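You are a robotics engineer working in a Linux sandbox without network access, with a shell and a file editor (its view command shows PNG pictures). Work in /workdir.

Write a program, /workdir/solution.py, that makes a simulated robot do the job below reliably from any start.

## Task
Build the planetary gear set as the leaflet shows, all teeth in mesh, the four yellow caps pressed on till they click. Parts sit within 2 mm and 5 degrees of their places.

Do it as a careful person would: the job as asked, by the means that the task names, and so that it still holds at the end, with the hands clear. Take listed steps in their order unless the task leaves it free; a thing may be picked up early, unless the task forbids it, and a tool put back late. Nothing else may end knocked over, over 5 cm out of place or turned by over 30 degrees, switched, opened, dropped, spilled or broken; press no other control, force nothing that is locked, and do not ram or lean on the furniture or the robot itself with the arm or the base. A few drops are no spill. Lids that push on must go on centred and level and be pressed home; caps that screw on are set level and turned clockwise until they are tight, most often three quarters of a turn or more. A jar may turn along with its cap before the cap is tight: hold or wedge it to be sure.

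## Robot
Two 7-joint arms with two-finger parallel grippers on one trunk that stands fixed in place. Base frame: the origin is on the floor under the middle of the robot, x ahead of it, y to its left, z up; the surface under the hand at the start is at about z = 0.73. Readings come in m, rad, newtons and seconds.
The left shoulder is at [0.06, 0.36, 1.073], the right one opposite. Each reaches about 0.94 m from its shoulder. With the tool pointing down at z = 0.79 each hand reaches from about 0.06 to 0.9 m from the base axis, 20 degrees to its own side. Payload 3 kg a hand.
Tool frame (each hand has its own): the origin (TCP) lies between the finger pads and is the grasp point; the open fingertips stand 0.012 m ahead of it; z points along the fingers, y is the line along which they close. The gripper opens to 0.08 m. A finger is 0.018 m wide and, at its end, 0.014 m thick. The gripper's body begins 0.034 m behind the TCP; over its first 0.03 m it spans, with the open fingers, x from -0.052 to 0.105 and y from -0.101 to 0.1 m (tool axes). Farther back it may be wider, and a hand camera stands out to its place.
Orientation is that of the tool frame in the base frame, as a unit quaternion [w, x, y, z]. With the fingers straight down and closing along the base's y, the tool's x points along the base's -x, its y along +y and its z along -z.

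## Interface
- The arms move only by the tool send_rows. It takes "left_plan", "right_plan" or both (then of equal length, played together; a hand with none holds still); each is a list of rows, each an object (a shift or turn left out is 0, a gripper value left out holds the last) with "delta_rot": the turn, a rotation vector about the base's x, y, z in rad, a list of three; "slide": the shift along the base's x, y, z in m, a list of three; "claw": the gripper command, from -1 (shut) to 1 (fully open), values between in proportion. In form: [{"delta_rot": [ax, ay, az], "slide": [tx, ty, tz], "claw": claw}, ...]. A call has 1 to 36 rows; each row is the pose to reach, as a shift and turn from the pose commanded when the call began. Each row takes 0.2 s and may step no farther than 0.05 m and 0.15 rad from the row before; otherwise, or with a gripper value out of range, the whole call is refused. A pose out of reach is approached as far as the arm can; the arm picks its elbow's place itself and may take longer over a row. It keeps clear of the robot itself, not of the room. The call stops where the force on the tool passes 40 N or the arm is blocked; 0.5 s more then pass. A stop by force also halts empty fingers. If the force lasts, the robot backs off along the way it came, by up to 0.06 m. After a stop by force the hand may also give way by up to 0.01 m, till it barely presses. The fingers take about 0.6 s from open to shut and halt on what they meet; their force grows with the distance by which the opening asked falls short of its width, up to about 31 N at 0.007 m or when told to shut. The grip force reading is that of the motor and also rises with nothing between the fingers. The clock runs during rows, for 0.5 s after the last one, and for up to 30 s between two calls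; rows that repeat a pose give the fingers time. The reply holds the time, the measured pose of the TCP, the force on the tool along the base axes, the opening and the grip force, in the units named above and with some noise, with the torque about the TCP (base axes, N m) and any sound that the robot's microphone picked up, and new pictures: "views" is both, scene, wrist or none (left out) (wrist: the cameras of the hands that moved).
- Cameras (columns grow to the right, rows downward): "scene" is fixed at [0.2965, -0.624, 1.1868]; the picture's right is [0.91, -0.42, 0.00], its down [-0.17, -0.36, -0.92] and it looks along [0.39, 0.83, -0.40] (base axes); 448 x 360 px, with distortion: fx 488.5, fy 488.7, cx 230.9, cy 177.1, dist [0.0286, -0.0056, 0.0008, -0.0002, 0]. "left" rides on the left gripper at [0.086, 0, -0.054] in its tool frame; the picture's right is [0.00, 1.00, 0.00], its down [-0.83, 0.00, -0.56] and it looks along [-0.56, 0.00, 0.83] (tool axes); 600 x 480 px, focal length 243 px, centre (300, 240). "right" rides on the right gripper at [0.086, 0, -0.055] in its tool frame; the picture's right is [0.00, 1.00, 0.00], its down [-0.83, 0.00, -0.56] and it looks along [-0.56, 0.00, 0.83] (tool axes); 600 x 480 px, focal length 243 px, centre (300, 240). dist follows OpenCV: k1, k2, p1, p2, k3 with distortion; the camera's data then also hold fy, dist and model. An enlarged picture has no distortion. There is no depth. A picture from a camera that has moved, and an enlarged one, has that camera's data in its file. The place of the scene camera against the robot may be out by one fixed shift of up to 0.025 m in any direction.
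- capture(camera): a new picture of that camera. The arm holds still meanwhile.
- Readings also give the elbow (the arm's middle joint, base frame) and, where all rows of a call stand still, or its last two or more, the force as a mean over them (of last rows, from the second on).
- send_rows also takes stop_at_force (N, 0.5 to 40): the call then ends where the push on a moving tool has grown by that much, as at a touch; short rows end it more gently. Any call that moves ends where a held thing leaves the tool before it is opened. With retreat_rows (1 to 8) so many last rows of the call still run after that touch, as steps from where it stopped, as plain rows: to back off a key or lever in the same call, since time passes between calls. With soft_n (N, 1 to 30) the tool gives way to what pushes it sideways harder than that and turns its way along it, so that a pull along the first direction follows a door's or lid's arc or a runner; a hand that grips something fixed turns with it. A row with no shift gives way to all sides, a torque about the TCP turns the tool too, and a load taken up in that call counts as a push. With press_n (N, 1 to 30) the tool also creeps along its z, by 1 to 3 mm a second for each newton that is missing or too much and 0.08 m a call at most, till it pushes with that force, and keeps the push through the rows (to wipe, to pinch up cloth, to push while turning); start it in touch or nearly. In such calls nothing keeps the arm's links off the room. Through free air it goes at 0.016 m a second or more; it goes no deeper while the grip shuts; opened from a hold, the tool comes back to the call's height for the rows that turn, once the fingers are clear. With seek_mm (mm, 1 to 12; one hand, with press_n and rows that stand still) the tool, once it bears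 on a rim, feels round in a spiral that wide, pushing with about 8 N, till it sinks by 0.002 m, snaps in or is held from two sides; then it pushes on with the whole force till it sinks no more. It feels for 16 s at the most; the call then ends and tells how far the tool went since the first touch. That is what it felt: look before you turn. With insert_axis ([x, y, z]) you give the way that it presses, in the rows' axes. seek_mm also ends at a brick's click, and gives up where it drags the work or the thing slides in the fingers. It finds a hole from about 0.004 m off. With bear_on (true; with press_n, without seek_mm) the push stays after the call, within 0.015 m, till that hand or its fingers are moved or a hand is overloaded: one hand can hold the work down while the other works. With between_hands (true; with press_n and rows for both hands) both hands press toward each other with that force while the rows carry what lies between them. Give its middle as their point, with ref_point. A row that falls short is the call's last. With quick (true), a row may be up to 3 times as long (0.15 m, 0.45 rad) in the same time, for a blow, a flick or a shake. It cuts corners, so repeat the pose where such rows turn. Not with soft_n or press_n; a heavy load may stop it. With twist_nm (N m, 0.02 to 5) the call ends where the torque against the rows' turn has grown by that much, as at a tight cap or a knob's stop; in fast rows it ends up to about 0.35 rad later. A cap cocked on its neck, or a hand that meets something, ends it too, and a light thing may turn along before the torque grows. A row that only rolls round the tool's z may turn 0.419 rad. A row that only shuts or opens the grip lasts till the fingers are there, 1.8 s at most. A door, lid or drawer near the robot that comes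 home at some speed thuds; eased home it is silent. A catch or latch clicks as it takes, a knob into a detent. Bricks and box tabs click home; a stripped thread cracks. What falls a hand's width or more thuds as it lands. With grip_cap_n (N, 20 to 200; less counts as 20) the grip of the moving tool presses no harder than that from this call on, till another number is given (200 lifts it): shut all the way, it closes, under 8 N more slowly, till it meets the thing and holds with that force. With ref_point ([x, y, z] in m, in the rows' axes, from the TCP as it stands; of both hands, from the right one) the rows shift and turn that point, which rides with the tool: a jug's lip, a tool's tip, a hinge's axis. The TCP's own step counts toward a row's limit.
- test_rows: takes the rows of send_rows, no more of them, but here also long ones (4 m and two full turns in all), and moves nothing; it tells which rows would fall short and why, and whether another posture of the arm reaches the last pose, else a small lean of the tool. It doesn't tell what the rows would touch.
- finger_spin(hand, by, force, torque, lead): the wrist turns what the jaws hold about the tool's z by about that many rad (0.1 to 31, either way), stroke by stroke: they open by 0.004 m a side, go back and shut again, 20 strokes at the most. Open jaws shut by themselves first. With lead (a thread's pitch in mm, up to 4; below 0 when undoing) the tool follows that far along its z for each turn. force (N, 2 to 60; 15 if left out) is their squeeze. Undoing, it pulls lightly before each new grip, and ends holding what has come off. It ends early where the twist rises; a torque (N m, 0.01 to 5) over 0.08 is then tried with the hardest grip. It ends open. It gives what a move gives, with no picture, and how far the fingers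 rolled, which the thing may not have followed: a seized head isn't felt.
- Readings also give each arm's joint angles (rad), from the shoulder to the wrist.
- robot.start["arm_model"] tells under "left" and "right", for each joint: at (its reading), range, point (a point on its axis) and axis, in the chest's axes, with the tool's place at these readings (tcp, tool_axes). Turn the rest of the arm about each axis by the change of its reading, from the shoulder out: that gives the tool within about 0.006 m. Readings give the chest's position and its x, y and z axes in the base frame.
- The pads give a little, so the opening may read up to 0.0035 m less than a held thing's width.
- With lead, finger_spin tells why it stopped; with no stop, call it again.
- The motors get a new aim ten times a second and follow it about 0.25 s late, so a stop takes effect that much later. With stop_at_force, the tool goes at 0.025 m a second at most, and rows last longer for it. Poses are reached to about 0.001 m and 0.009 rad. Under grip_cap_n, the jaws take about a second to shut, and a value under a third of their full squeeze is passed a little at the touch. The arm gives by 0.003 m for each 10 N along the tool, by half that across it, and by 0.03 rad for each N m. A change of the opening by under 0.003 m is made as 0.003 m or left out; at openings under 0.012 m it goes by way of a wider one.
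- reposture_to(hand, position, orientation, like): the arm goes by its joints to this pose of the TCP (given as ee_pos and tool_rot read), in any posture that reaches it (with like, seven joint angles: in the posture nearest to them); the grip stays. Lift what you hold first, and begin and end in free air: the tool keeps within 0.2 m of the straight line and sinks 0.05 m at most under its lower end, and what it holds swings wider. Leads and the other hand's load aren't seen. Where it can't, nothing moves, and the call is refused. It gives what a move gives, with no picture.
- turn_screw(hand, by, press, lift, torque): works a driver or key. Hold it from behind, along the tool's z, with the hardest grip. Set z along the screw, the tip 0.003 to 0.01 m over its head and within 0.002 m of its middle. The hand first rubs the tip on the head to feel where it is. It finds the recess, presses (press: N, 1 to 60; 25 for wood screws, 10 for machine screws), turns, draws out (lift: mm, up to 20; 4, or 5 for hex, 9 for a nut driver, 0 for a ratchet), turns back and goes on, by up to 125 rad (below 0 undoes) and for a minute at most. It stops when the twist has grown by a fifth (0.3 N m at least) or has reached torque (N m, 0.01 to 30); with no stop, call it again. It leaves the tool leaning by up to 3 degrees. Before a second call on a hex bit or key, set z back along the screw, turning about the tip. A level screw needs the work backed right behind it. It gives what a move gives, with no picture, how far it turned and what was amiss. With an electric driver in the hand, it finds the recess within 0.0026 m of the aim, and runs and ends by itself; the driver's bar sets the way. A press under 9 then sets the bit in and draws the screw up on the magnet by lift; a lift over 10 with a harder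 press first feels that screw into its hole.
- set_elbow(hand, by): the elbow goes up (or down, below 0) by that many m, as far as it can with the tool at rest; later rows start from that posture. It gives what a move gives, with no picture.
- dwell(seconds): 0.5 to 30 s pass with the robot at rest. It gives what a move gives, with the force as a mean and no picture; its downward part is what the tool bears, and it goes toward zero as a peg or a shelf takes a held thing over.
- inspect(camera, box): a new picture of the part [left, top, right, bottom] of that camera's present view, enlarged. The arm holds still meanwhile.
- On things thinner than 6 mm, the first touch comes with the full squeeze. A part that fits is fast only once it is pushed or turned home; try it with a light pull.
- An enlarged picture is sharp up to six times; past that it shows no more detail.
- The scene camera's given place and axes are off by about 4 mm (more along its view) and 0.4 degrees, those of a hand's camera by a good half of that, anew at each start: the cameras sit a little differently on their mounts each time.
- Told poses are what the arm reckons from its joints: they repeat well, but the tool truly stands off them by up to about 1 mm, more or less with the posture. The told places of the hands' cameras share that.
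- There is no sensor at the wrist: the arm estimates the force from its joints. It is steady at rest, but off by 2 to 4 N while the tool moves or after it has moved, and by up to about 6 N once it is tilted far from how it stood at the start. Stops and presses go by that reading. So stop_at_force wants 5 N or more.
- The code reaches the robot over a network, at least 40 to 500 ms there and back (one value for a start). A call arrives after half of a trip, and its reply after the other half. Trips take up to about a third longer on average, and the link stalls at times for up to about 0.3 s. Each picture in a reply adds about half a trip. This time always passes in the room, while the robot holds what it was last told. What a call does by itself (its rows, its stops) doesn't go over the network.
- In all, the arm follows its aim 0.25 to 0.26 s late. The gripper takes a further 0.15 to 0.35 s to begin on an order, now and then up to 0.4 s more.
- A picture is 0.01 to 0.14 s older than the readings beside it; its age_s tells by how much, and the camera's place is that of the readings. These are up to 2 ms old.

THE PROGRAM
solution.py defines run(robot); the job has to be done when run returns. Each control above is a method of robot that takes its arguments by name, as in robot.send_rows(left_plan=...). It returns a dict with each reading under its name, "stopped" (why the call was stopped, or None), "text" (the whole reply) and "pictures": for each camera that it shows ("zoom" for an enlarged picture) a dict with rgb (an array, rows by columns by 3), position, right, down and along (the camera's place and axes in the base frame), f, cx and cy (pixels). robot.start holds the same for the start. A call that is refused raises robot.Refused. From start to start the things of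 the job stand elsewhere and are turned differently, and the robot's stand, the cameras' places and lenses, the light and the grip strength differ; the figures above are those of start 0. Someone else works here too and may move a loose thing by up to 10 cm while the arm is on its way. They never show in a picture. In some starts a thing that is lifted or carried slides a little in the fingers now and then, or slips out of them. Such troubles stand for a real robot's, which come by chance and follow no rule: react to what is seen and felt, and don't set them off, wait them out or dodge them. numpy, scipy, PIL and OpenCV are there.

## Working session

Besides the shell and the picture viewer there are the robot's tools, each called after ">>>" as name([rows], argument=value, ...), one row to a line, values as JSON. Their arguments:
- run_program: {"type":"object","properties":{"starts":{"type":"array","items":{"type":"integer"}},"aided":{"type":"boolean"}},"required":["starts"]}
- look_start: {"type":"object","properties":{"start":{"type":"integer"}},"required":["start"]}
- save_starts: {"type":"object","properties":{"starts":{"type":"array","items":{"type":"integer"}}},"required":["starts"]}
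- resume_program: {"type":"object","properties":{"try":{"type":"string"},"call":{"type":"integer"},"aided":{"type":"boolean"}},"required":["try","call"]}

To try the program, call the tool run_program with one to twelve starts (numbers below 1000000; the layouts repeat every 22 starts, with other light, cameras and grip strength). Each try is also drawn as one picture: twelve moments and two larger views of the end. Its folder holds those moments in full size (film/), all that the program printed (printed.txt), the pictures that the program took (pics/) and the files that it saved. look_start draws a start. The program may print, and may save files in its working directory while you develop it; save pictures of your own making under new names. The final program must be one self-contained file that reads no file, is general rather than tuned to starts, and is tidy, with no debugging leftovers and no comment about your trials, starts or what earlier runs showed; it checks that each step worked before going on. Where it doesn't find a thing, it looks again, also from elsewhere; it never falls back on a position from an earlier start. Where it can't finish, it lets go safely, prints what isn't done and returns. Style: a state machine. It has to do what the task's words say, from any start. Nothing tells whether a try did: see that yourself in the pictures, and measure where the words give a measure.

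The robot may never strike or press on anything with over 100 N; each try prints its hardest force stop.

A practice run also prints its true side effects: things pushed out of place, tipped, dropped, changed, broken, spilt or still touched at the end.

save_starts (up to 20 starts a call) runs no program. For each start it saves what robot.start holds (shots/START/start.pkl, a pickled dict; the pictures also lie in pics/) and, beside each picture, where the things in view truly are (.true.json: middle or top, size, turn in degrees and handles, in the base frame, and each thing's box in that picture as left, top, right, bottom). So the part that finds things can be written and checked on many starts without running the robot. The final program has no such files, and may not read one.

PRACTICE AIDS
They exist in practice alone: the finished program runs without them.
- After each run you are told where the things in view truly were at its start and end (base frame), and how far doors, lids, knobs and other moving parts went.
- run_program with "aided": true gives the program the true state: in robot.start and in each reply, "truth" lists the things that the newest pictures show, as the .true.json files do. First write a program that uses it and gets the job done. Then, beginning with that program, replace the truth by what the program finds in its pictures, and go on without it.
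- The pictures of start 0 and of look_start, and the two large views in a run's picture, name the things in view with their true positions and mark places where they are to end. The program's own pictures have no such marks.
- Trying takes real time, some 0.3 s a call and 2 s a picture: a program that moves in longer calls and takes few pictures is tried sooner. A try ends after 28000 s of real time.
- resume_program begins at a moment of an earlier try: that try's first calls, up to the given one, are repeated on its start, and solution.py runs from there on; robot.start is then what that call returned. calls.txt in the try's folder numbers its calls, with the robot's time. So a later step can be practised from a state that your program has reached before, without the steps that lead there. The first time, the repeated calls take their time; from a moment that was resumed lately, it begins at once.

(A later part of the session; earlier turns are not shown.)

View /workdir/runs/024_start19/film.png

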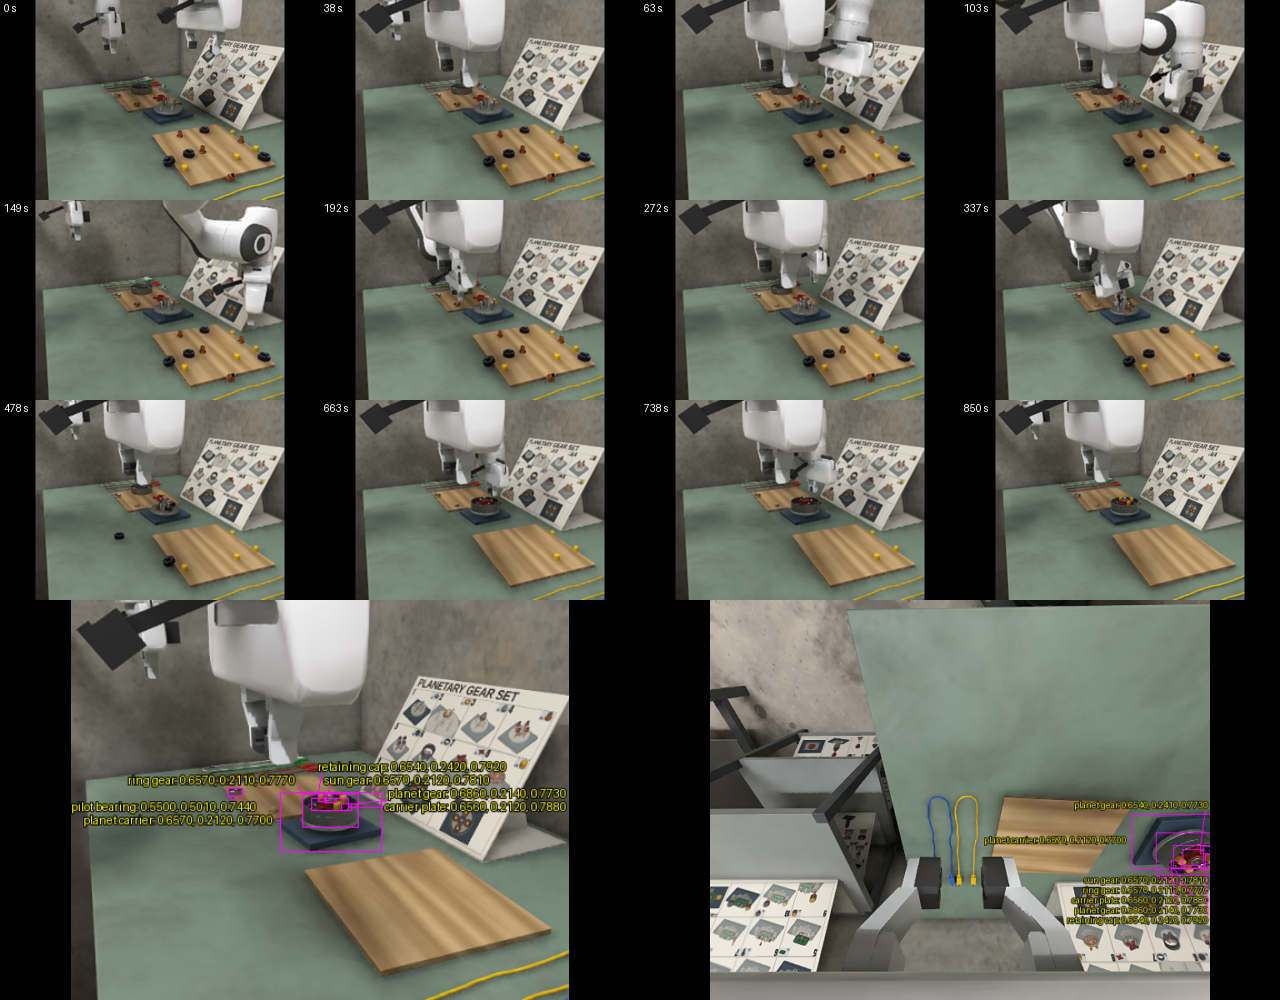

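```bash
cd /workdir && ls && sed -n 160,205p runs/024_start22/log.txt | cut -c1-220
```

```text
backup
build.py
dev
log.txt
pics
runs
shots
solution.py
src
start0
summ.py
 #175 l t248 p [451.6  89.7 745.4] e [0. 0. 0.] 0.0 F [-1.4, -0.1, 1.0] gap 34.8/0N el -60/169 j 0.9,0.7,-0.3   
 #176 l t250 p [451.   90.4 784.5] e [-0.6  0.7 -0.9] 0.0 F [-1.6, -0.6, -0.6] gap 34.8/0N el -55/184 j 0.9,0.6,-0.3   
== locate thrust ring None call 176 t 250.1 rt 400
 #178 l t252 p [493.2  60.1 831.7] e [ 0.2 -0.3  0.8] 0.2 F [-3.0, 1.4, -1.1] gap 34.8/0N el -46/216 j 1.0,0.4,-0.4   
   examine [449.85  90.38 740.66] thrust ring [(0.7, 11, np.float64(-3.1))]
   v49 thrust ring q 0.70 n 176 at [452.3  90.5 734.2] tilt 11.2 examine hover -0.3 support 0.98
== choose thrust ring None call 179 t 252.1 rt 404
 #181 l t255 p [451.5  90.7 774.8] e [ 0.2 -0.3 -0.3] 0.2 F [-2.2, 0.5, 0.7] gap 34.8/0N el -44/208 j 0.9,0.4,-0.2   
   plan left cost 1.4 direct True tilt 11 pitch 5 held [-0.17  0.   12.99] lean 6 roll -0 twist 6 gap 33.0
== take thrust ring None call 181 t 255.0 rt 410
 #182 l t256 p [451.2  90.8 774.8] e [-0.3  0.1  0. ] 0.0 F [-2.5, 0.5, 0.0] gap 31.8/0N el -44/208 j 0.9,0.4,-0.2   
   v50 thrust ring q 0.80 n 182 at [452.3  90.  732.2] tilt 0.1 pregrasp shift [-0.05 -0.49 -1.97]
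== locate thrust ring None call 183 t 256.3 rt 412
 #185 l t258 p [495.9  60.4 830.6] e [ 0.3 -0.3 -0.3] 0.4 F [-0.8, 1.0, -1.2] gap 31.8/0N el -45/216 j 1.0,0.4,-0.4   
   examine [452.34  90.48 734.19] thrust ring [(0.71, 10, np.float64(-2.7))]
   v51 thrust ring q 0.71 n 172 at [452.3  90.3 734. ] tilt 10.3 examine hover -0.3 support 0.99
== choose thrust ring None call 186 t 258.0 rt 416
 #188 l t261 p [452.1  90.4 775.3] e [ 0.8 -0.3  0.3] 0.5 F [-2.2, 1.1, -0.2] gap 31.8/0N el -49/204 j 0.9,0.4,-0.2   
   plan left cost 1.4 direct True tilt 10 pitch 5 held [-0.17  0.   12.99] lean 5 roll -0 twist 11 gap 33.0
== take thrust ring None call 188 t 260.9 rt 419
 #189 l t262 p [452.1  90.2 775.4] e [ 0.  -0.2  0.1] 0.3 F [-2.1, 0.9, -0.3] gap 31.8/0N el -49/204 j 0.9,0.4,-0.3   
   v52 thrust ring q 0.78 n 184 at [452.4  90.1 732. ] tilt 0.1 pregrasp shift [ 0.17 -0.22 -1.96]
 #191 l t263 p [450.9  89.7 764.2] e [-0.4 -1.  -0.8] 0.5 F [-2.4, 1.1, -0.7] gap 31.8/0N el -50/199 j 0.9,0.5,-0.2   
 #192 l t265 p [451.6  90.9 745.4] e [0.3 0.2 0.4] 0.3 F [-0.9, 1.1, 1.4] gap 31.8/0N el -49/191 j 0.9,0.5,-0.2 stop_at_force  
 #193 l t266 p [451.6  90.9 745.5] e [0.  0.  0.1] 0.0 F [-0.9, 1.0, 1.4] gap 24.4/39N el -49/191 j 0.9,0.5,-0.2   
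 #194 l t267 p [452.3  90.9 747.2] e [  0.7   0.  -18.3] 0.0 F [-1.5, 1.1, 0.2] gap 0.0/30N el -50/191 j 0.9,0.5,-0.2  STOP row 2 (left hand): the force on the tool passed its limit at 40 N (the readings are from  
PRINT Trouble: the thrust ring has left the fingers
== recover thrust ring None call 194 t 266.9 rt 426
 #195 l t268 p [451.5  91.  786.6] e [-0.8  0.2 -0.6] 0.1 F [-1.0, 0.4, -0.9] gap 0.0/30N el -52/207 j 1.0,0.4,-0.3   
== locate thrust ring None call 195 t 268.3 rt 428
 #197 l t270 p [496.   60.9 831.9] e [-0.2  0.4  1. ] 0.3 F [-2.2, 1.7, -1.3] gap 0.0/30N el -47/215 j 1.0,0.4,-0.4   
   examine [452.96  90.29 732.  ] thrust ring [(0.68, 10, np.float64(-2.7))]
   v53 thrust ring q 0.68 n 176 at [456.6  97.3 734. ] tilt 10.3 examine hover -0.3 support 0.95
 #200 l t275 p [436.   81.1 819.1] e [ 0.1 -1.1 -0.5] 0.5 F [-1.3, 1.2, 0.7] gap 0.0/31N el 2/263 j 0.6,0.3,0.0   
   examine [452.96  90.29 732.  ] thrust ring [(0.73, 1, np.float64(-1.6)), (0.74, 1, np.float64(-1.6))]
   v54 thrust ring q 0.74 n 202 at [456.5  97.7 731.9] tilt 1.0 examine hover -0.3 support 1.03
== choose thrust ring None call 201 t 274.9 rt 437
 #203 l t281 p [451.   96.  776.6] e [-1.3 -0.1 -0.2] 0.4 F [-1.2, 0.2, 0.5] gap 0.0/30N el -72/191 j 1.1,0.5,-0.4   
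 #204 l t282 p [453.6  97.1 773.2] e [-0.1 -0.3  0.2] 0.3 F [-1.0, 0.1, 0.2] gap 0.0/30N el -80/183 j 1.1,0.5,-0.5   
   plan left cost 2.0 direct True tilt 1 pitch 0 held [-3.  0. 13.] lean -1 roll -0 twist 40 gap 33.0
== take thrust ring None call 204 t 282.3 rt 444
 #205 l t284 p [453.5  97.2 773.1] e [-0.1  0.1 -0.1] 0.0 F [-0.9, 0.5, 0.1] gap 32.9/0N el -80/183 j 1.1,0.5,-0.5   
   v55 thrust ring q 0.80 n 187 at [456.1  97.1 732.5] tilt 0.1 pregrasp shift [-0.37 -0.6   0.52]
 #207 l t285 p [453.1  96.3 762.9] e [-0.2 -0.5 -0.6] 0.3 F [-1.4, 0.6, 0.7] gap 32.9/0N el -80/179 j 1.1,0.5,-0.4   
 #208 l t287 p [453.4  97.  743.7] e [0.1 0.2 0.2] 0.5 F [-2.3, 1.0, 0.9] gap 32.9/0N el -83/169 j 1.1,0.6,-0.4 stop_at_force  
 #209 l t288 p [453.4  97.  743.7] e [0. 0. 0.] 0.0 F [-2.6, 0.9, 0.9] gap 24.8/39N el -83/169 j 1.1,0.6,-0.4   
```

```bash
cd /workdir && cat build.py && wc -l src/*.py && cat src/70_job.py src/90_main.py
```

```text
import glob,sys,re
final='final' in sys.argv
parts=[]
for f in sorted(glob.glob('/workdir/src/*.py')):
    if f.endswith('90_main.py') and not final: parts.append(open('/workdir/dev/devhead.py').read())
    if f.endswith('90_main.py') and 'resume' in sys.argv:
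        import pickle,gzip,zlib,base64,numpy as np
        a=[x for x in sys.argv[sys.argv.index('resume')+1:] if x!='faults']; d='/workdir/runs/'+a[0]
        S=pickle.load(gzip.open(d+'/state%04d.pkl.gz'%int(a[1]))); Z=dict(np.load(d+'/bench.npz'))
        parts.append('RESUME = %r\n'%base64.b64encode(zlib.compress(pickle.dumps((S,Z,int(a[1]))))).decode())
        if len(a)>2: parts.append(open(a[2]).read()+'\n')
    if f.endswith('90_main.py') and 'faults' in sys.argv: parts.append(open('/workdir/dev/faults.py').read()+'\n\n')
    s=open(f).read()
    if final: s=''.join(l for l in s.splitlines(True) if not l.rstrip().endswith('#dev'))
    parts.append(s.rstrip('\n')+'\n\n\n')
open('/workdir/solution.py','w').write(''.join(parts).rstrip('\n')+'\n')
compile(open('/workdir/solution.py').read(),'solution.py','exec')
    98 src/10_core.py
   112 src/20_shape.py
   108 src/25_parts.py
    97 src/27_kinds.py
    89 src/30_view.py
   164 src/35_fit.py
   276 src/40_chart.py
    80 src/50_hand.py
   270 src/55_plan.py
   140 src/60_arm.py
   605 src/70_job.py
    14 src/90_main.py
  2053 total
# ---------------------------------------------------------------- the job

FAIR, SURE = 0.72, 0.96   # support for a part, as a share of what it gets in a plain picture


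class GiveUp(Exception):
    """The job cannot be finished."""


def hover(part, relief):
    """How far a part seems to be over what it rests on."""
    return relief.over(part.pose(part.kind.surface[::3]), -4 * MM).min()


def resting(part, view, relief):
    """A part's distance is poorly seen: slides it along the line of sight out of, or onto, what it rests on."""
    ray, height = unit(part.middle - view.camera.p), hover(part, relief)
    play = 0.6 * MM if part.kind.height > part.kind.radius else 7 * MM
    excess = (height - np.clip(height, -0.3 * MM, play)) * (abs(height) < 7 * MM)
    return Part(part.kind, part.pose.shifted(ray * excess / max(-ray[2], 0.4)))


def sight(view, kinds, point, slack, bench, doubtful):
    """The unknown part near the point that a view shows best, and the support for it."""
    relief = bench.relief(clutter=False)
    hidden, found = hidden_by(relief), [(None, 0.0)]
    for kind in kinds:
        taken = [part.middle for part in bench.parts() if part.kind is kind]
        stand = THRUST_STAND if kind is THRUST else 0

        def possible(pose):
            part = Part(kind, pose)
            return (-4 * MM < hover(part, relief) < 25 * MM
                    and all(np.linalg.norm(part.middle - other) > 6 * MM for other in taken))

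        low, high = relief.floors(point, slack + kind.size / 2) + [0, stand]
        count = 1 + int((high - low) * kind.radius / (0.17 * MM))
        fits = [search_part(view, kind, [*point[:2], z + kind.height / 2], slack, hidden, taken, possible)
                for z in low + (np.arange(count) + 0.5) / count * (high - low)]
        fits += [refine_around(view, kind, part.pose, hidden) for part in doubtful if part.kind is kind]
        log('   examine', point * 1e3, kind.name, [(round(quality(m), 2), round(deg(p.tilt)), round(1e3 * hover(Part(kind, p), relief), 1)) for p, m in fits])  #dev
        for pose, matches in fits:
            part, support = resting(Part(kind, pose), view, relief), quality(matches) / kind.clarity
            part.matches = matches  #dev
            if possible(pose) and (support > SURE or hover(part, relief) < 5 * MM + stand):
                found.append((part, support))
    return max(found, key=lambda sighting: sighting[1])


def fit_in_fingers(view, kind, expected):
    """The pose of a held part, which may have slid or swung between the pads, and its matches."""
    hidden, closing = hidden_by(), view.tool.R[:, 1]

    def pinched(pose):
        shift = kind.middle(pose) - kind.middle(expected)
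        return (np.linalg.norm(shift) < 10 * MM and abs(shift @ closing) < 4 * MM
                and abs(abs(pose.axis @ closing) - abs(expected.axis @ closing)) < 0.25)

    def drawn_from(pose):
        pose, matches = refine([view], kind, pose, 1.5 * MM, hidden)
        if kind.period and kind is not PLATE:
            return refine([view], kind, best_phase([view], kind, pose, hidden), 0.5 * MM, hidden)
        return pose, matches

    def better(fit, other):
        clearly = quality(other[1]) > quality(fit[1]) + 0.04 and evidence(other[1]) > evidence(fit[1])
        return other if clearly and pinched(other[0]) else fit

    fit = functools.reduce(better, [drawn_from(expected.shifted(-UP * slide * MM)) for slide in (0, 3, 6)])
    if quality(fit[1]) < FAIR * kind.clarity:
        fit = better(fit, search_part(view, kind, kind.middle(expected), 10 * MM, hidden, possible=pinched))
    pose, matches = fit
    return kind.end_for_end(pose) if kind.two_sided and pose.axis @ expected.axis < 0 else pose, matches


class Job:
    """A state machine: each state is a method that returns the next one."""

    TRIES_PER_SEAT = 12

    def __init__(self, robot):
        self.arms = {side: Arm(robot, side) for side in SHOULDERS}
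        self.arm = self.arms['left']   # the one at work; the other one rests
        self.bench = Bench()
        self.kind = self.pin = None    # the seat that is being filled
        self.part = self.grasp = None  # the part for it, and how it is taken
        self.held = None               # its pose in the tool's frame while it is held
        self.seating = None            # how it is to be put on its seat
        self.last_seen = None
        self.earlier = []              # the grasps that were made for this seat
        self.tries = self.doubts = 0

    def run(self, state):
        while state:
            log_state(self, state)  #dev
            try:
                state = state()
            except Trouble as trouble:
                print('Trouble:', trouble)
                state = self.recover

    def count_try(self):
        self.tries += 1
        if self.tries > self.TRIES_PER_SEAT:
            raise GiveUp('the %s could not be put in its place' % self.kind.name)

    # ---- moving and looking

    def use(self, side):
        if self.arm.side != side:
            self.go_to_rest()
            self.arm = self.arms[side]

    def go_to_rest(self):
        if np.linalg.norm(self.arm.pose.p - self.arm.rest.p) > 0.01:
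            self.arm.follow(self.arm.route(self.arm.rest, self.bench.relief()) or [self.arm.rest])

    def go_to_first(self, options, relief, ahead=lambda option: [option.tool]):
        """Of some options, goes to the first pose of the first one whose poses the arm can all reach."""
        refused = []
        for option in options:
            if any(option.resembles(other) for other in refused):
                continue
            self.use(option.side)
            first, *rest = ahead(option)
            route = self.arm.route(first, relief)
            if route and self.arm.can_follow(route + rest):
                self.arm.follow(route)
                return option
            refused.append(option)
            if len(refused) > 15:
                break
        return None

    def go_and_face(self, point, distance, side=None, **wishes):
        """Takes a camera to where it sees the point well. Tells whether there is such a place."""
        relief = self.bench.relief()
        options = []
        for arm in [self.arms[side]] if side else self.arms.values():
            options += view_options(arm, point, distance, relief, **wishes)[:60]
        options.sort(key=lambda option: option.cost + 0.5 * (option.side != self.arm.side))
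        return self.go_to_first(options, relief) is not None

    def wide_views(self, points):
        return [self.arm.look_wide() for point in points
                if self.go_and_face(point, 0.27, yaws=rad([-30, 0, 30]), pitches=(-10, 0, 10, 20), angles=(20,))]

    def tiles(self, rows):
        """Points on the table whose wide views cover these rows of it, from left to right."""
        columns = span(*self.bench.sides(0.2), 0.23)[::-1]
        return [np.array([x, y, TABLE]) for k, y in enumerate(columns) for x in rows[::1 if k % 2 else -1]]

    def examine(self, point, kinds, slack=16 * MM):
        """The unknown part of one of these kinds near the point, or None. If in doubt, two views have to agree."""
        size, eyes, doubtful, wishes = max(kind.size for kind in kinds), [], [], {}
        low, high = self.bench.relief(clutter=False).floors(point, slack + size / 2)
        aim = np.array([*point[:2], (low + high + kinds[0].height) / 2])
        for _ in range(3):
            face = functools.partial(self.go_and_face, aim, 0.15 + size / 2, self.arm.side if eyes else None, avoid=eyes)
            if not (wishes and face(**wishes) or face()):
                break
            view = self.arm.look(aim, size + slack + 3 * MM + (high - low) / 4)
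            eyes.append(view.camera.p)
            part, support = sight(view, kinds, point, slack + size / 16, self.bench, doubtful)
            if part: log_fit(view, part.kind, part.pose, part.matches, 'examine hover %.1f support %.2f' % (hover(part, self.bench.relief(clutter=False)) * 1e3, support))  #dev
            if support > SURE or support > FAIR and any(part.agrees_with(other, 4.5 * MM) for other in doubtful):
                return part
            if support > FAIR:
                doubtful.append(part)
                along = np.arctan2(part.pose.axis[1], part.pose.axis[0]) + rad([0, 180])
                wishes = dict(yaws=along, pitches=(0, 15), angles=(38,)) if np.sin(part.pose.tilt) > 0.7 else {}
            elif support < 0.5 or len(eyes) > 1:
                break
        return None

    def take_stock(self, views):
        """Looks closely at every spot in the views that may be a part that is still missing."""
        bench, tried = self.bench, []
        for kind in bench.missing():
            for point in bench.spots(views, kind)[:kind.count + 8]:
                alike = [other for other in bench.missing() if other.colour == kind.colour
                         and other.size < 2 * kind.size and kind.size < 2 * other.size]
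                taken = [part.middle for part in bench.loose if part.kind is not RING] + tried
                if kind in alike and all(np.linalg.norm((point - other)[:2]) > 13 * MM for other in taken):
                    bench.add_loose(self.examine(point, alike))
                    tried.append(point)
            if kind.colour != 'grey' or kind is RING:
                tried = []

    def look_over(self, points):
        views = self.wide_views(points)
        if views:
            self.take_stock(views)
            self.bench.map_clutter(views)

    def look_on_carrier(self):
        """Looks for a grey part that has dropped onto the grey carrier, where its colour does not give it away."""
        carrier = self.bench.carrier
        dropped = self.earlier and np.linalg.norm(self.last_seen - carrier.middle) < 0.2
        for k in range(1 if self.kind is RING else 4):
            if dropped and self.kind.colour == 'grey' and self.kind in self.bench.missing():
                point = carrier.middle + heading(carrier.pose.yaw + (k + 0.5) * np.pi / 2) * 0.03 * (self.kind is not RING)
                self.bench.add_loose(self.examine(point, [self.kind], 45 * MM if self.kind is RING else 30 * MM))

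    def find_carrier(self, views):
        """Finds the carrier in wide views and fits it, with what is on it, in a close one. Tells whether it did."""
        carrier, whole = self.bench.carrier, assembly(self.bench.seats)
        former = carrier.pose
        for guess in carrier_guesses(views):
            pose = carrier.pose = Pose(guess.p, turn(UP * (former.yaw + wrap(guess.yaw - former.yaw, np.pi / 2))))
            if self.go_and_face(carrier.middle, 0.2, self.arm.side):
                view = self.arm.look(carrier.middle, 0.1)
                fits = []
                for angle in rad([0, 90, -90]):
                    rough, _ = refine([view], whole, pose.turned(UP * angle, pose.p), 7 * MM, hidden_by(), level=True)
                    fits.append(refine_around(view, whole, rough, hidden_by(), level=True))
                carrier.pose, matches = max(fits, key=lambda fit: evidence(fit[1]))
                log_fit(view, CARRIER, carrier.pose, matches, 'find carrier')  #dev
                if quality(matches) > 0.35:
                    return True
        carrier.pose = former
        return False

    def calibrate(self):
        """Finds the true place of the working hand's camera from views of the carrier."""
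        arm, carrier = self.arm, self.bench.carrier
        ahead = 0.6 * bearing_of(arm.side, carrier.pose.p)
        views = []
        for round_of_views in (((-52, 0), (0, -15), (52, 0)), ((25, 15), (-25, 15))):
            for yaw, pitch in round_of_views:
                yaws = ahead + rad([yaw - 10, yaw, yaw + 10])
                if self.go_and_face(carrier.middle, 0.17, arm.side, yaws=yaws, pitches=(pitch, pitch + 10)):
                    views.append(arm.look(carrier.middle, 0.075))
            if len(views) > 1:
                start = Pose([*carrier.pose.p[:2], TABLE], carrier.pose.R)
                pose, correction, support = fit_carrier_and_mount(views, start, Pose())
                log('   calibrated', arm.side, pose.p * 1e3, deg(pose.yaw), correction.p * 1e3, deg(rotvec(correction.R)), support)  #dev
                if support > 0.45:
                    carrier.pose, arm.correction = pose, correction
                    return
        raise Trouble('the %s camera could not be calibrated' % arm.side)

    def fit_held(self, view):
        """Updates the held part's pose in the hand from a picture. Tells whether it was seen there."""
        expected = self.arm.pose @ self.held
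        pose, matches = fit_in_fingers(view, self.kind, expected)
        log_fit(view, self.kind, pose, matches, 'held moved %s %.1f' % (expected.local(pose.p) * 1e3, deg(np.arccos(min(1, pose.axis @ expected.axis)))))  #dev
        as_expected = Part(self.kind, pose).agrees_with(Part(self.kind, expected), 1.5 * MM)
        if quality(matches) < (0.25 if as_expected else 0.35):
            return False
        self.hold_at(self.arm.pose.inv() @ pose)
        return True

    def hold_at(self, held):
        self.held = held
        self.arm.load = None if held is None else held(self.kind.outline[::1 + len(self.kind.outline) // 80])

    def check_grip(self):
        if self.grasp.hold.is_empty(self.arm.gap):
            raise Trouble('the %s has left the fingers' % self.kind.name)

    def let_go(self, gap):
        self.last_seen = self.kind.middle(self.arm.pose @ self.held)
        self.arm.set_gap(self.grasp.hold.loosened(self.arm.gap, gap))
< truncated lines 295-359 >
...ier(views):
            raise Trouble('the carrier was not found')
        for side in ('right', 'left'):
            self.use(side)
            self.calibrate()
            for view in overview[self.arm]:
                view.camera = view.told @ self.arm.correction
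        survey = self.wide_views(self.tiles([0.6, 0.82]))
        bench.map_fixtures(views + survey)
        self.take_stock(survey)
        bench.map_fixtures(views + survey)
        bench.map_clutter(survey)
        log_bench(bench)  #dev
        return self.choose

    def choose(self):
        """Picks the part for the next seat and a way to take it, and brings the open hand over it."""
        bench = self.bench
        if bench.next_seat() != (self.kind, self.pin):
            (self.kind, self.pin), self.tries, self.doubts, self.earlier = bench.next_seat(), 0, 0, []
        if self.kind is None:
            return self.finish
        self.count_try()
        parts = [part for part in bench.loose if part.kind is self.kind]
        if not parts:
            return self.search
        parts.sort(key=lambda part: (part is not self.part, round(part.pose.tilt, 1)))
        seat = bench.seat(self.kind, self.pin)
        for holds, clutter in ((holds_of, True), (holds_of, False), (askew_holds_of, False)):
            for self.part in parts:
                plans = plans_for(self.part, holds(self.kind), seat, bench.relief(self.part, clutter=clutter))
                plans.sort(key=lambda plan: plan.cost + sum(plan.resembles(other) for other in self.earlier))
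                self.grasp = self.go_to_first(
                    plans, bench.relief(), lambda plan: [plan.tool.shifted(30 * MM * way_in(plan.tool.R)), plan.tool])
                if self.grasp:
                    log_plan(self)  #dev
                    return self.take
        raise GiveUp('no hand can take the %s' % self.kind.name)

    def take(self):
        """Checks that the part is still there, closes the fingers on it and lifts it."""
        arm, part, kind, grasp = self.arm, self.part, self.kind, self.grasp
        arm.set_gap(grasp.gap)
        arm.clicked = False
        relief = self.bench.relief(part, clutter=False)
        view = arm.look(part.middle, kind.size + 6 * MM)
        pose, matches = refine_around(view, kind, part.pose, hidden_by(relief))
        seen = resting(Part(kind, pose), view, relief)
        shift = seen.middle - part.middle
        log_fit(view, kind, pose, matches, 'pregrasp shift %s' % (shift * 1e3))  #dev
        if quality(matches) > FAIR * kind.clarity and seen.agrees_with(part, 6 * MM):
            part.pose, goal = seen.pose, grasp.tool.shifted(shift)
        elif self.doubts:
            goal = grasp.tool
        else:
            self.doubts, self.last_seen = 1, part.middle
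            self.bench.loose.remove(part)
            return self.locate
        self.doubts, self.last_seen = 0, part.middle
        self.bench.loose.remove(part)
        arm.move(goal.shifted(way_in(goal.R) * 20 * MM), pace=0.01)
        arm.move(goal, pace=3 * MM, stop_at_force=10)
        self.earlier.append(grasp)
        if np.linalg.norm(arm.pose.p - goal.p) > 3.5 * MM:
            raise Trouble('the fingers did not get to the %s' % kind.name)
        arm.set_gap(grasp.hold.GRIP)
        if not grasp.hold.reads_as(arm.gap):
            raise Trouble('the fingers did not close on the %s as planned' % kind.name)
        self.hold_at(arm.pose.inv() @ part.pose)
        arm.rise(np.clip(15 * MM - relief.over(arm.pose(arm.load), 8 * MM).min(), 20 * MM, 60 * MM))
        self.check_grip()
        if not self.fit_held(arm.look(kind.middle(arm.pose @ self.held), kind.size + 6 * MM)):
            return self.set_down
        return self.carry if grasp.direct else self.set_down

    def set_down(self):
        """Puts the held part on the bare table, as upright as the hand can, for a better grasp."""
        arm, relief = self.arm, self.bench.relief()
        gap = self.grasp.hold.opening(PARKING_PLAY)
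        options = parking_options(arm.side, self.kind, self.held, gap, self.bench.free_spot(), relief)
        option = self.go_to_first(options, relief, lambda o: [o.tool.shifted(UP * (o.rise + 15 * MM)), o.tool])
        if option is None:
            raise GiveUp('there is no room to put the %s down' % self.kind.name)
        self.check_grip()
        self.fit_held(arm.look(self.kind.middle(arm.pose @ self.held), self.kind.size + 6 * MM))
        above = (arm.pose @ self.held)(self.kind.outline)[:, 2].min() - TABLE
        log('   park tilt %.0f rise %.1f above %.1f' % (deg((arm.pose @ self.held).tilt), option.rise * 1e3, above * 1e3))  #dev
        arm.move(arm.pose.shifted(-UP * (above - option.rise)), pace=2 * MM, stop_at_force=10)
        self.let_go(option.gap)
        arm.rise(0.04)
        return self.locate

    def carry(self):
        """Brings the held part over its seat."""
        arm, kind, relief = self.arm, self.kind, self.bench.relief()
        gap = self.grasp.hold.opening(SEATING_PLAY, passing=False)
        options = seating_options(arm.side, kind, self.held, gap, self.bench.seat(kind, self.pin), relief)
        lift = CARRIER.height + 5 * MM - kind.seat
        self.seating = self.go_to_first(options, relief, lambda o: [o.tool.shifted(UP * lift), o.tool])
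        return self.line_up if self.seating else self.set_down

    def seated_tool(self):
        """The tool's pose when the held part is on its seat: as planned, but turned a little for teeth or holes."""
        seat = self.bench.seat(self.kind, self.pin)
        spin = rotvec(seat.R.T @ self.seating.tool.R @ self.held.R)[2]
        if self.kind.period:
            spin -= np.clip(wrap(spin, self.kind.period), -rad(7), rad(7))
        return seat @ Pose(R=turn(UP * spin)) @ self.held.inv()

    def hovering_tool(self):
        return self.seated_tool().shifted(UP * (self.kind.entry + 4 * MM - self.kind.seat))

    def above_seat(self):
        """How far the highest point of the held part's foot is over its seat."""
        part = self.arm.pose @ self.held
        return part.p[2] + np.sin(part.tilt) * self.kind.radius - self.bench.seat(self.kind, self.pin).p[2]

    def look_at_work(self):
        """A picture of the held part and of what lies under it."""
        middle = self.kind.middle(self.arm.pose @ self.held)
        return self.arm.look(middle - UP * 15 * MM, max(self.kind.size + 10 * MM, 45 * MM))

    def line_up(self):
        """Sees part and carrier in one picture, and trims the hand till the part hangs true over its pin."""
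        arm, kind = self.arm, self.kind
        for _ in range(4):
            self.check_grip()
            view = self.look_at_work()
            if not self.fit_held(view):
                return self.set_down
            if not self.fit_carrier(view, Part(kind, arm.pose @ self.held)):
                return self.refind_carrier
            goal = self.hovering_tool()
            if goal.axis @ self.seating.tool.axis < np.cos(rad(8)):
                self.count_try()
                return self.carry
            off, askew = arm.pose(self.held.p) - goal(self.held.p), np.linalg.norm(rotvec(goal.R @ arm.pose.R.T))
            log('   off', off * 1e3, 'askew %.1f' % deg(askew), 'phase %.0f' % (360 * wrap((goal @ self.held).yaw - self.bench.seat(kind, self.pin).yaw, kind.period or 1) / (kind.period or 1)))  #dev
            if np.linalg.norm(off[:2]) < 0.6 * MM and abs(off[2]) < 2 * MM and askew < rad(1.2):
                break
            arm.move(Pose([*goal.p[:2], max(goal.p[2], arm.pose.p[2] - MM)], goal.R), goal, pace=6 * MM)
        return self.insert

    def insert(self):
        """Lowers the part onto its seat. It lets go once the part is there, or well on its pin to slide home."""
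        arm, kind, rise = self.arm, self.kind, self.seating.rise
        seated, hovering = self.seated_tool(), self.hovering_tool()
        arm.move(seated.shifted(UP * {CAP: 2 * MM, RING: rise - 2 * MM}.get(kind, rise)), pace=2.5 * MM, stop_at_force=10)
        self.bench.mesh /= 10
        self.check_grip()
        log('   above seat %.1f' % (self.above_seat() * 1e3), ((arm.pose @ self.held).p - self.bench.seat(kind, self.pin).p) * 1e3)  #dev
        if kind in (PLANET, RING) and rise + 2.5 * MM < self.above_seat() < 20 * MM:
            turns = [arm.pose.turned(UP * kind.period * share, seated(self.held.p)) for share in (0.25, -0.25, 0)]
            arm.move(*turns, pace=3 * MM, press_n=6, insert_axis=[0, 0, -1])
            log('   above seat %.1f' % (self.above_seat() * 1e3))  #dev
        if kind in (RING, PLATE):
            self.fit_held(self.look_at_work())
            log('   above seat %.1f' % (self.above_seat() * 1e3))  #dev
        if self.above_seat() > (rise + 5 * MM if kind in (PLANET, RING, PLATE) else kind.entry - kind.seat - 2 * MM):
            arm.move(Pose([*arm.pose.p[:2], hovering.p[2]], arm.pose.R), pace=4 * MM)
            self.count_try()
            return self.line_up if self.tries % 4 else self.set_down
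        if kind is CAP:
            arm.move(seated.shifted(-UP * 9 * MM), pace=MM, stop_at_force=26)
        self.let_go(self.seating.gap)
        arm.move(arm.pose.shifted(UP * 8 * MM), arm.pose.shifted(UP * (CARRIER.height + 25 * MM - kind.seat)), pace=8 * MM)
        return self.check

    def check(self):
        """Looks whether the part sits on its seat."""
        arm, kind, bench = self.arm, self.kind, self.bench
        eyes = []
        for look in range(2):
            seat = bench.seat(kind, self.pin)
            if look and not self.go_and_face(kind.middle(seat), 0.14, arm.side, pitches=(0, 10, 20), angles=(38,), avoid=eyes):
                break
            view = arm.look(kind.middle(seat), max(kind.size + 10 * MM, 45 * MM))
            eyes.append(view.camera.p)
            self.fit_carrier(view, Part(kind, seat))
            height = self.height_over_seat(view, kind, self.pin)
            if height is not None and (height < 2 * MM and arm.clicked if kind is CAP else height < 1.2 * MM):
                bench.seats.append((kind, self.pin))
                print('The %s is in place.' % kind.name)
                return self.choose
        if height is not None and kind is CAP:
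            return self.press
        self.last_seen = kind.middle(seat) + UP * (height or 0)
        return self.locate

    def press(self):
        """Presses the cap home with the shut fingertips."""
        arm, bench = self.arm, self.bench
        self.count_try()
        held = Pose([0, 0, 12 * MM + CAP.height], DOWN)
        relief = bench.relief()
        options = seating_options(arm.side, CAP, held, 0, bench.seat(CAP, self.pin), relief)
        arm.set_gap(0)
        option = self.go_to_first(options, relief, lambda o: [o.tool.shifted(UP * 12 * MM), o.tool])
        if option:
            arm.move(option.tool.shifted(UP * 4 * MM), pace=2 * MM, stop_at_force=10)
            arm.move(*[arm.pose] * 20, press_n=24)
            arm.clicked |= arm.pose.p[2] < option.tool.p[2] + 0.3 * MM
            arm.rise(0.05)
        return self.check

    def locate(self):
        """Finds out how the part lies, where it was last seen."""
        self.part = self.examine(self.last_seen, [self.kind], 22 * MM)
        self.bench.add_loose(self.part)
        return self.choose if self.part else self.search

    def search(self):
        """Looks for a missing part: round where it was last seen, on the carrier, then all over the table."""
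        self.doubts = 0
        near = [] if self.last_seen is None else [np.array([*self.last_seen[:2], TABLE])]
        for look in (lambda: self.look_over(near), self.look_on_carrier,
                     lambda: self.look_over(self.tiles([0.6, 0.82])),
                     lambda: self.look_over(self.tiles([0.42, 0.7, 0.9]))):
            if self.kind in self.bench.missing():
                look()
        if not any(part.kind is self.kind for part in self.bench.loose):
            raise GiveUp('a %s is missing' % self.kind.name)
        return self.choose

    def refind_carrier(self):
        """Looks for a carrier that has been moved: where it was, then farther and farther round that."""
        self.count_try()
        self.arm.rise(0.04)
        former = self.bench.carrier.pose.p
        for shift in ([0, 0, 0], [-0.06, 0.08, 0], [-0.06, -0.08, 0], [0.08, 0, 0]):
            if self.go_and_face(former + shift, 0.3, self.arm.side) and self.find_carrier([self.arm.look_wide()]):
                return self.carry
        raise Trouble('the carrier was not found')

    def recover(self):
        """Gets the hand clear after trouble, and goes on from what is then found."""
        arm, kind = self.arm, self.kind
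        if kind is None:
            self.tries += 1
            if self.tries > 3:
                raise GiveUp('the bench could not be looked over')
            arm.rise(0.03)
            self.go_to_rest()
            self.bench = Bench()
            return self.look_around
        self.count_try()
        if self.held is not None and not self.grasp.hold.is_empty(arm.gap):
            arm.rise(0.03)
            return self.set_down
        if self.held is not None:
            fallen = kind.middle(arm.pose @ self.held)
            self.last_seen = np.array([*fallen[:2], self.bench.ground[cell_of(fallen)] + kind.height / 2])
            self.hold_at(None)
            if np.linalg.norm((fallen - self.bench.seat(kind, self.pin).p)[:2]) < 6 * MM:
                arm.rise(0.04)
                return self.check
        elif self.grasp:
            arm.set_gap(self.grasp.hold.loosened(arm.gap, self.grasp.gap))
        arm.rise(0.04, way_in(arm.pose.R))
        return self.locate if kind in self.bench.missing() and self.last_seen is not None else self.choose

    def finish(self):
        self.go_to_rest()
        print('The gear set is built.')

    def stop_safely(self):
        """Puts down what is held and takes the hand out of the way."""
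        arm = self.arm
        with contextlib.suppress(GiveUp, Trouble):
            if self.held is not None:
                self.set_down()
        if self.held is not None:
            arm.move(arm.pose.shifted(-UP * 0.15), pace=4 * MM, stop_at_force=10)
            self.let_go(self.grasp.hold.opening(PARKING_PLAY))
        arm.rise(0.05)
        with contextlib.suppress(Trouble):
            self.go_to_rest()
def run(robot):
    robot = dev_robot(robot)  #dev
    job = Job(robot)
    try:
        job.run(dev_start(job) or job.look_around)  #dev
        return  #dev
        job.run(job.look_around)
    except (GiveUp, robot.Refused) as reason:
        seats = [kind for kind, _ in job.bench.seats]
        undone = ['%d x %s' % (kind.count - seats.count(kind), kind.name)
                  for kind in LEAFLET_ORDER if seats.count(kind) < kind.count]
        print('Not finished: %s. Not in place: %s.' % (reason, ', '.join(undone)))
        job.stop_safely()
    finally: dev_end()  #dev
```

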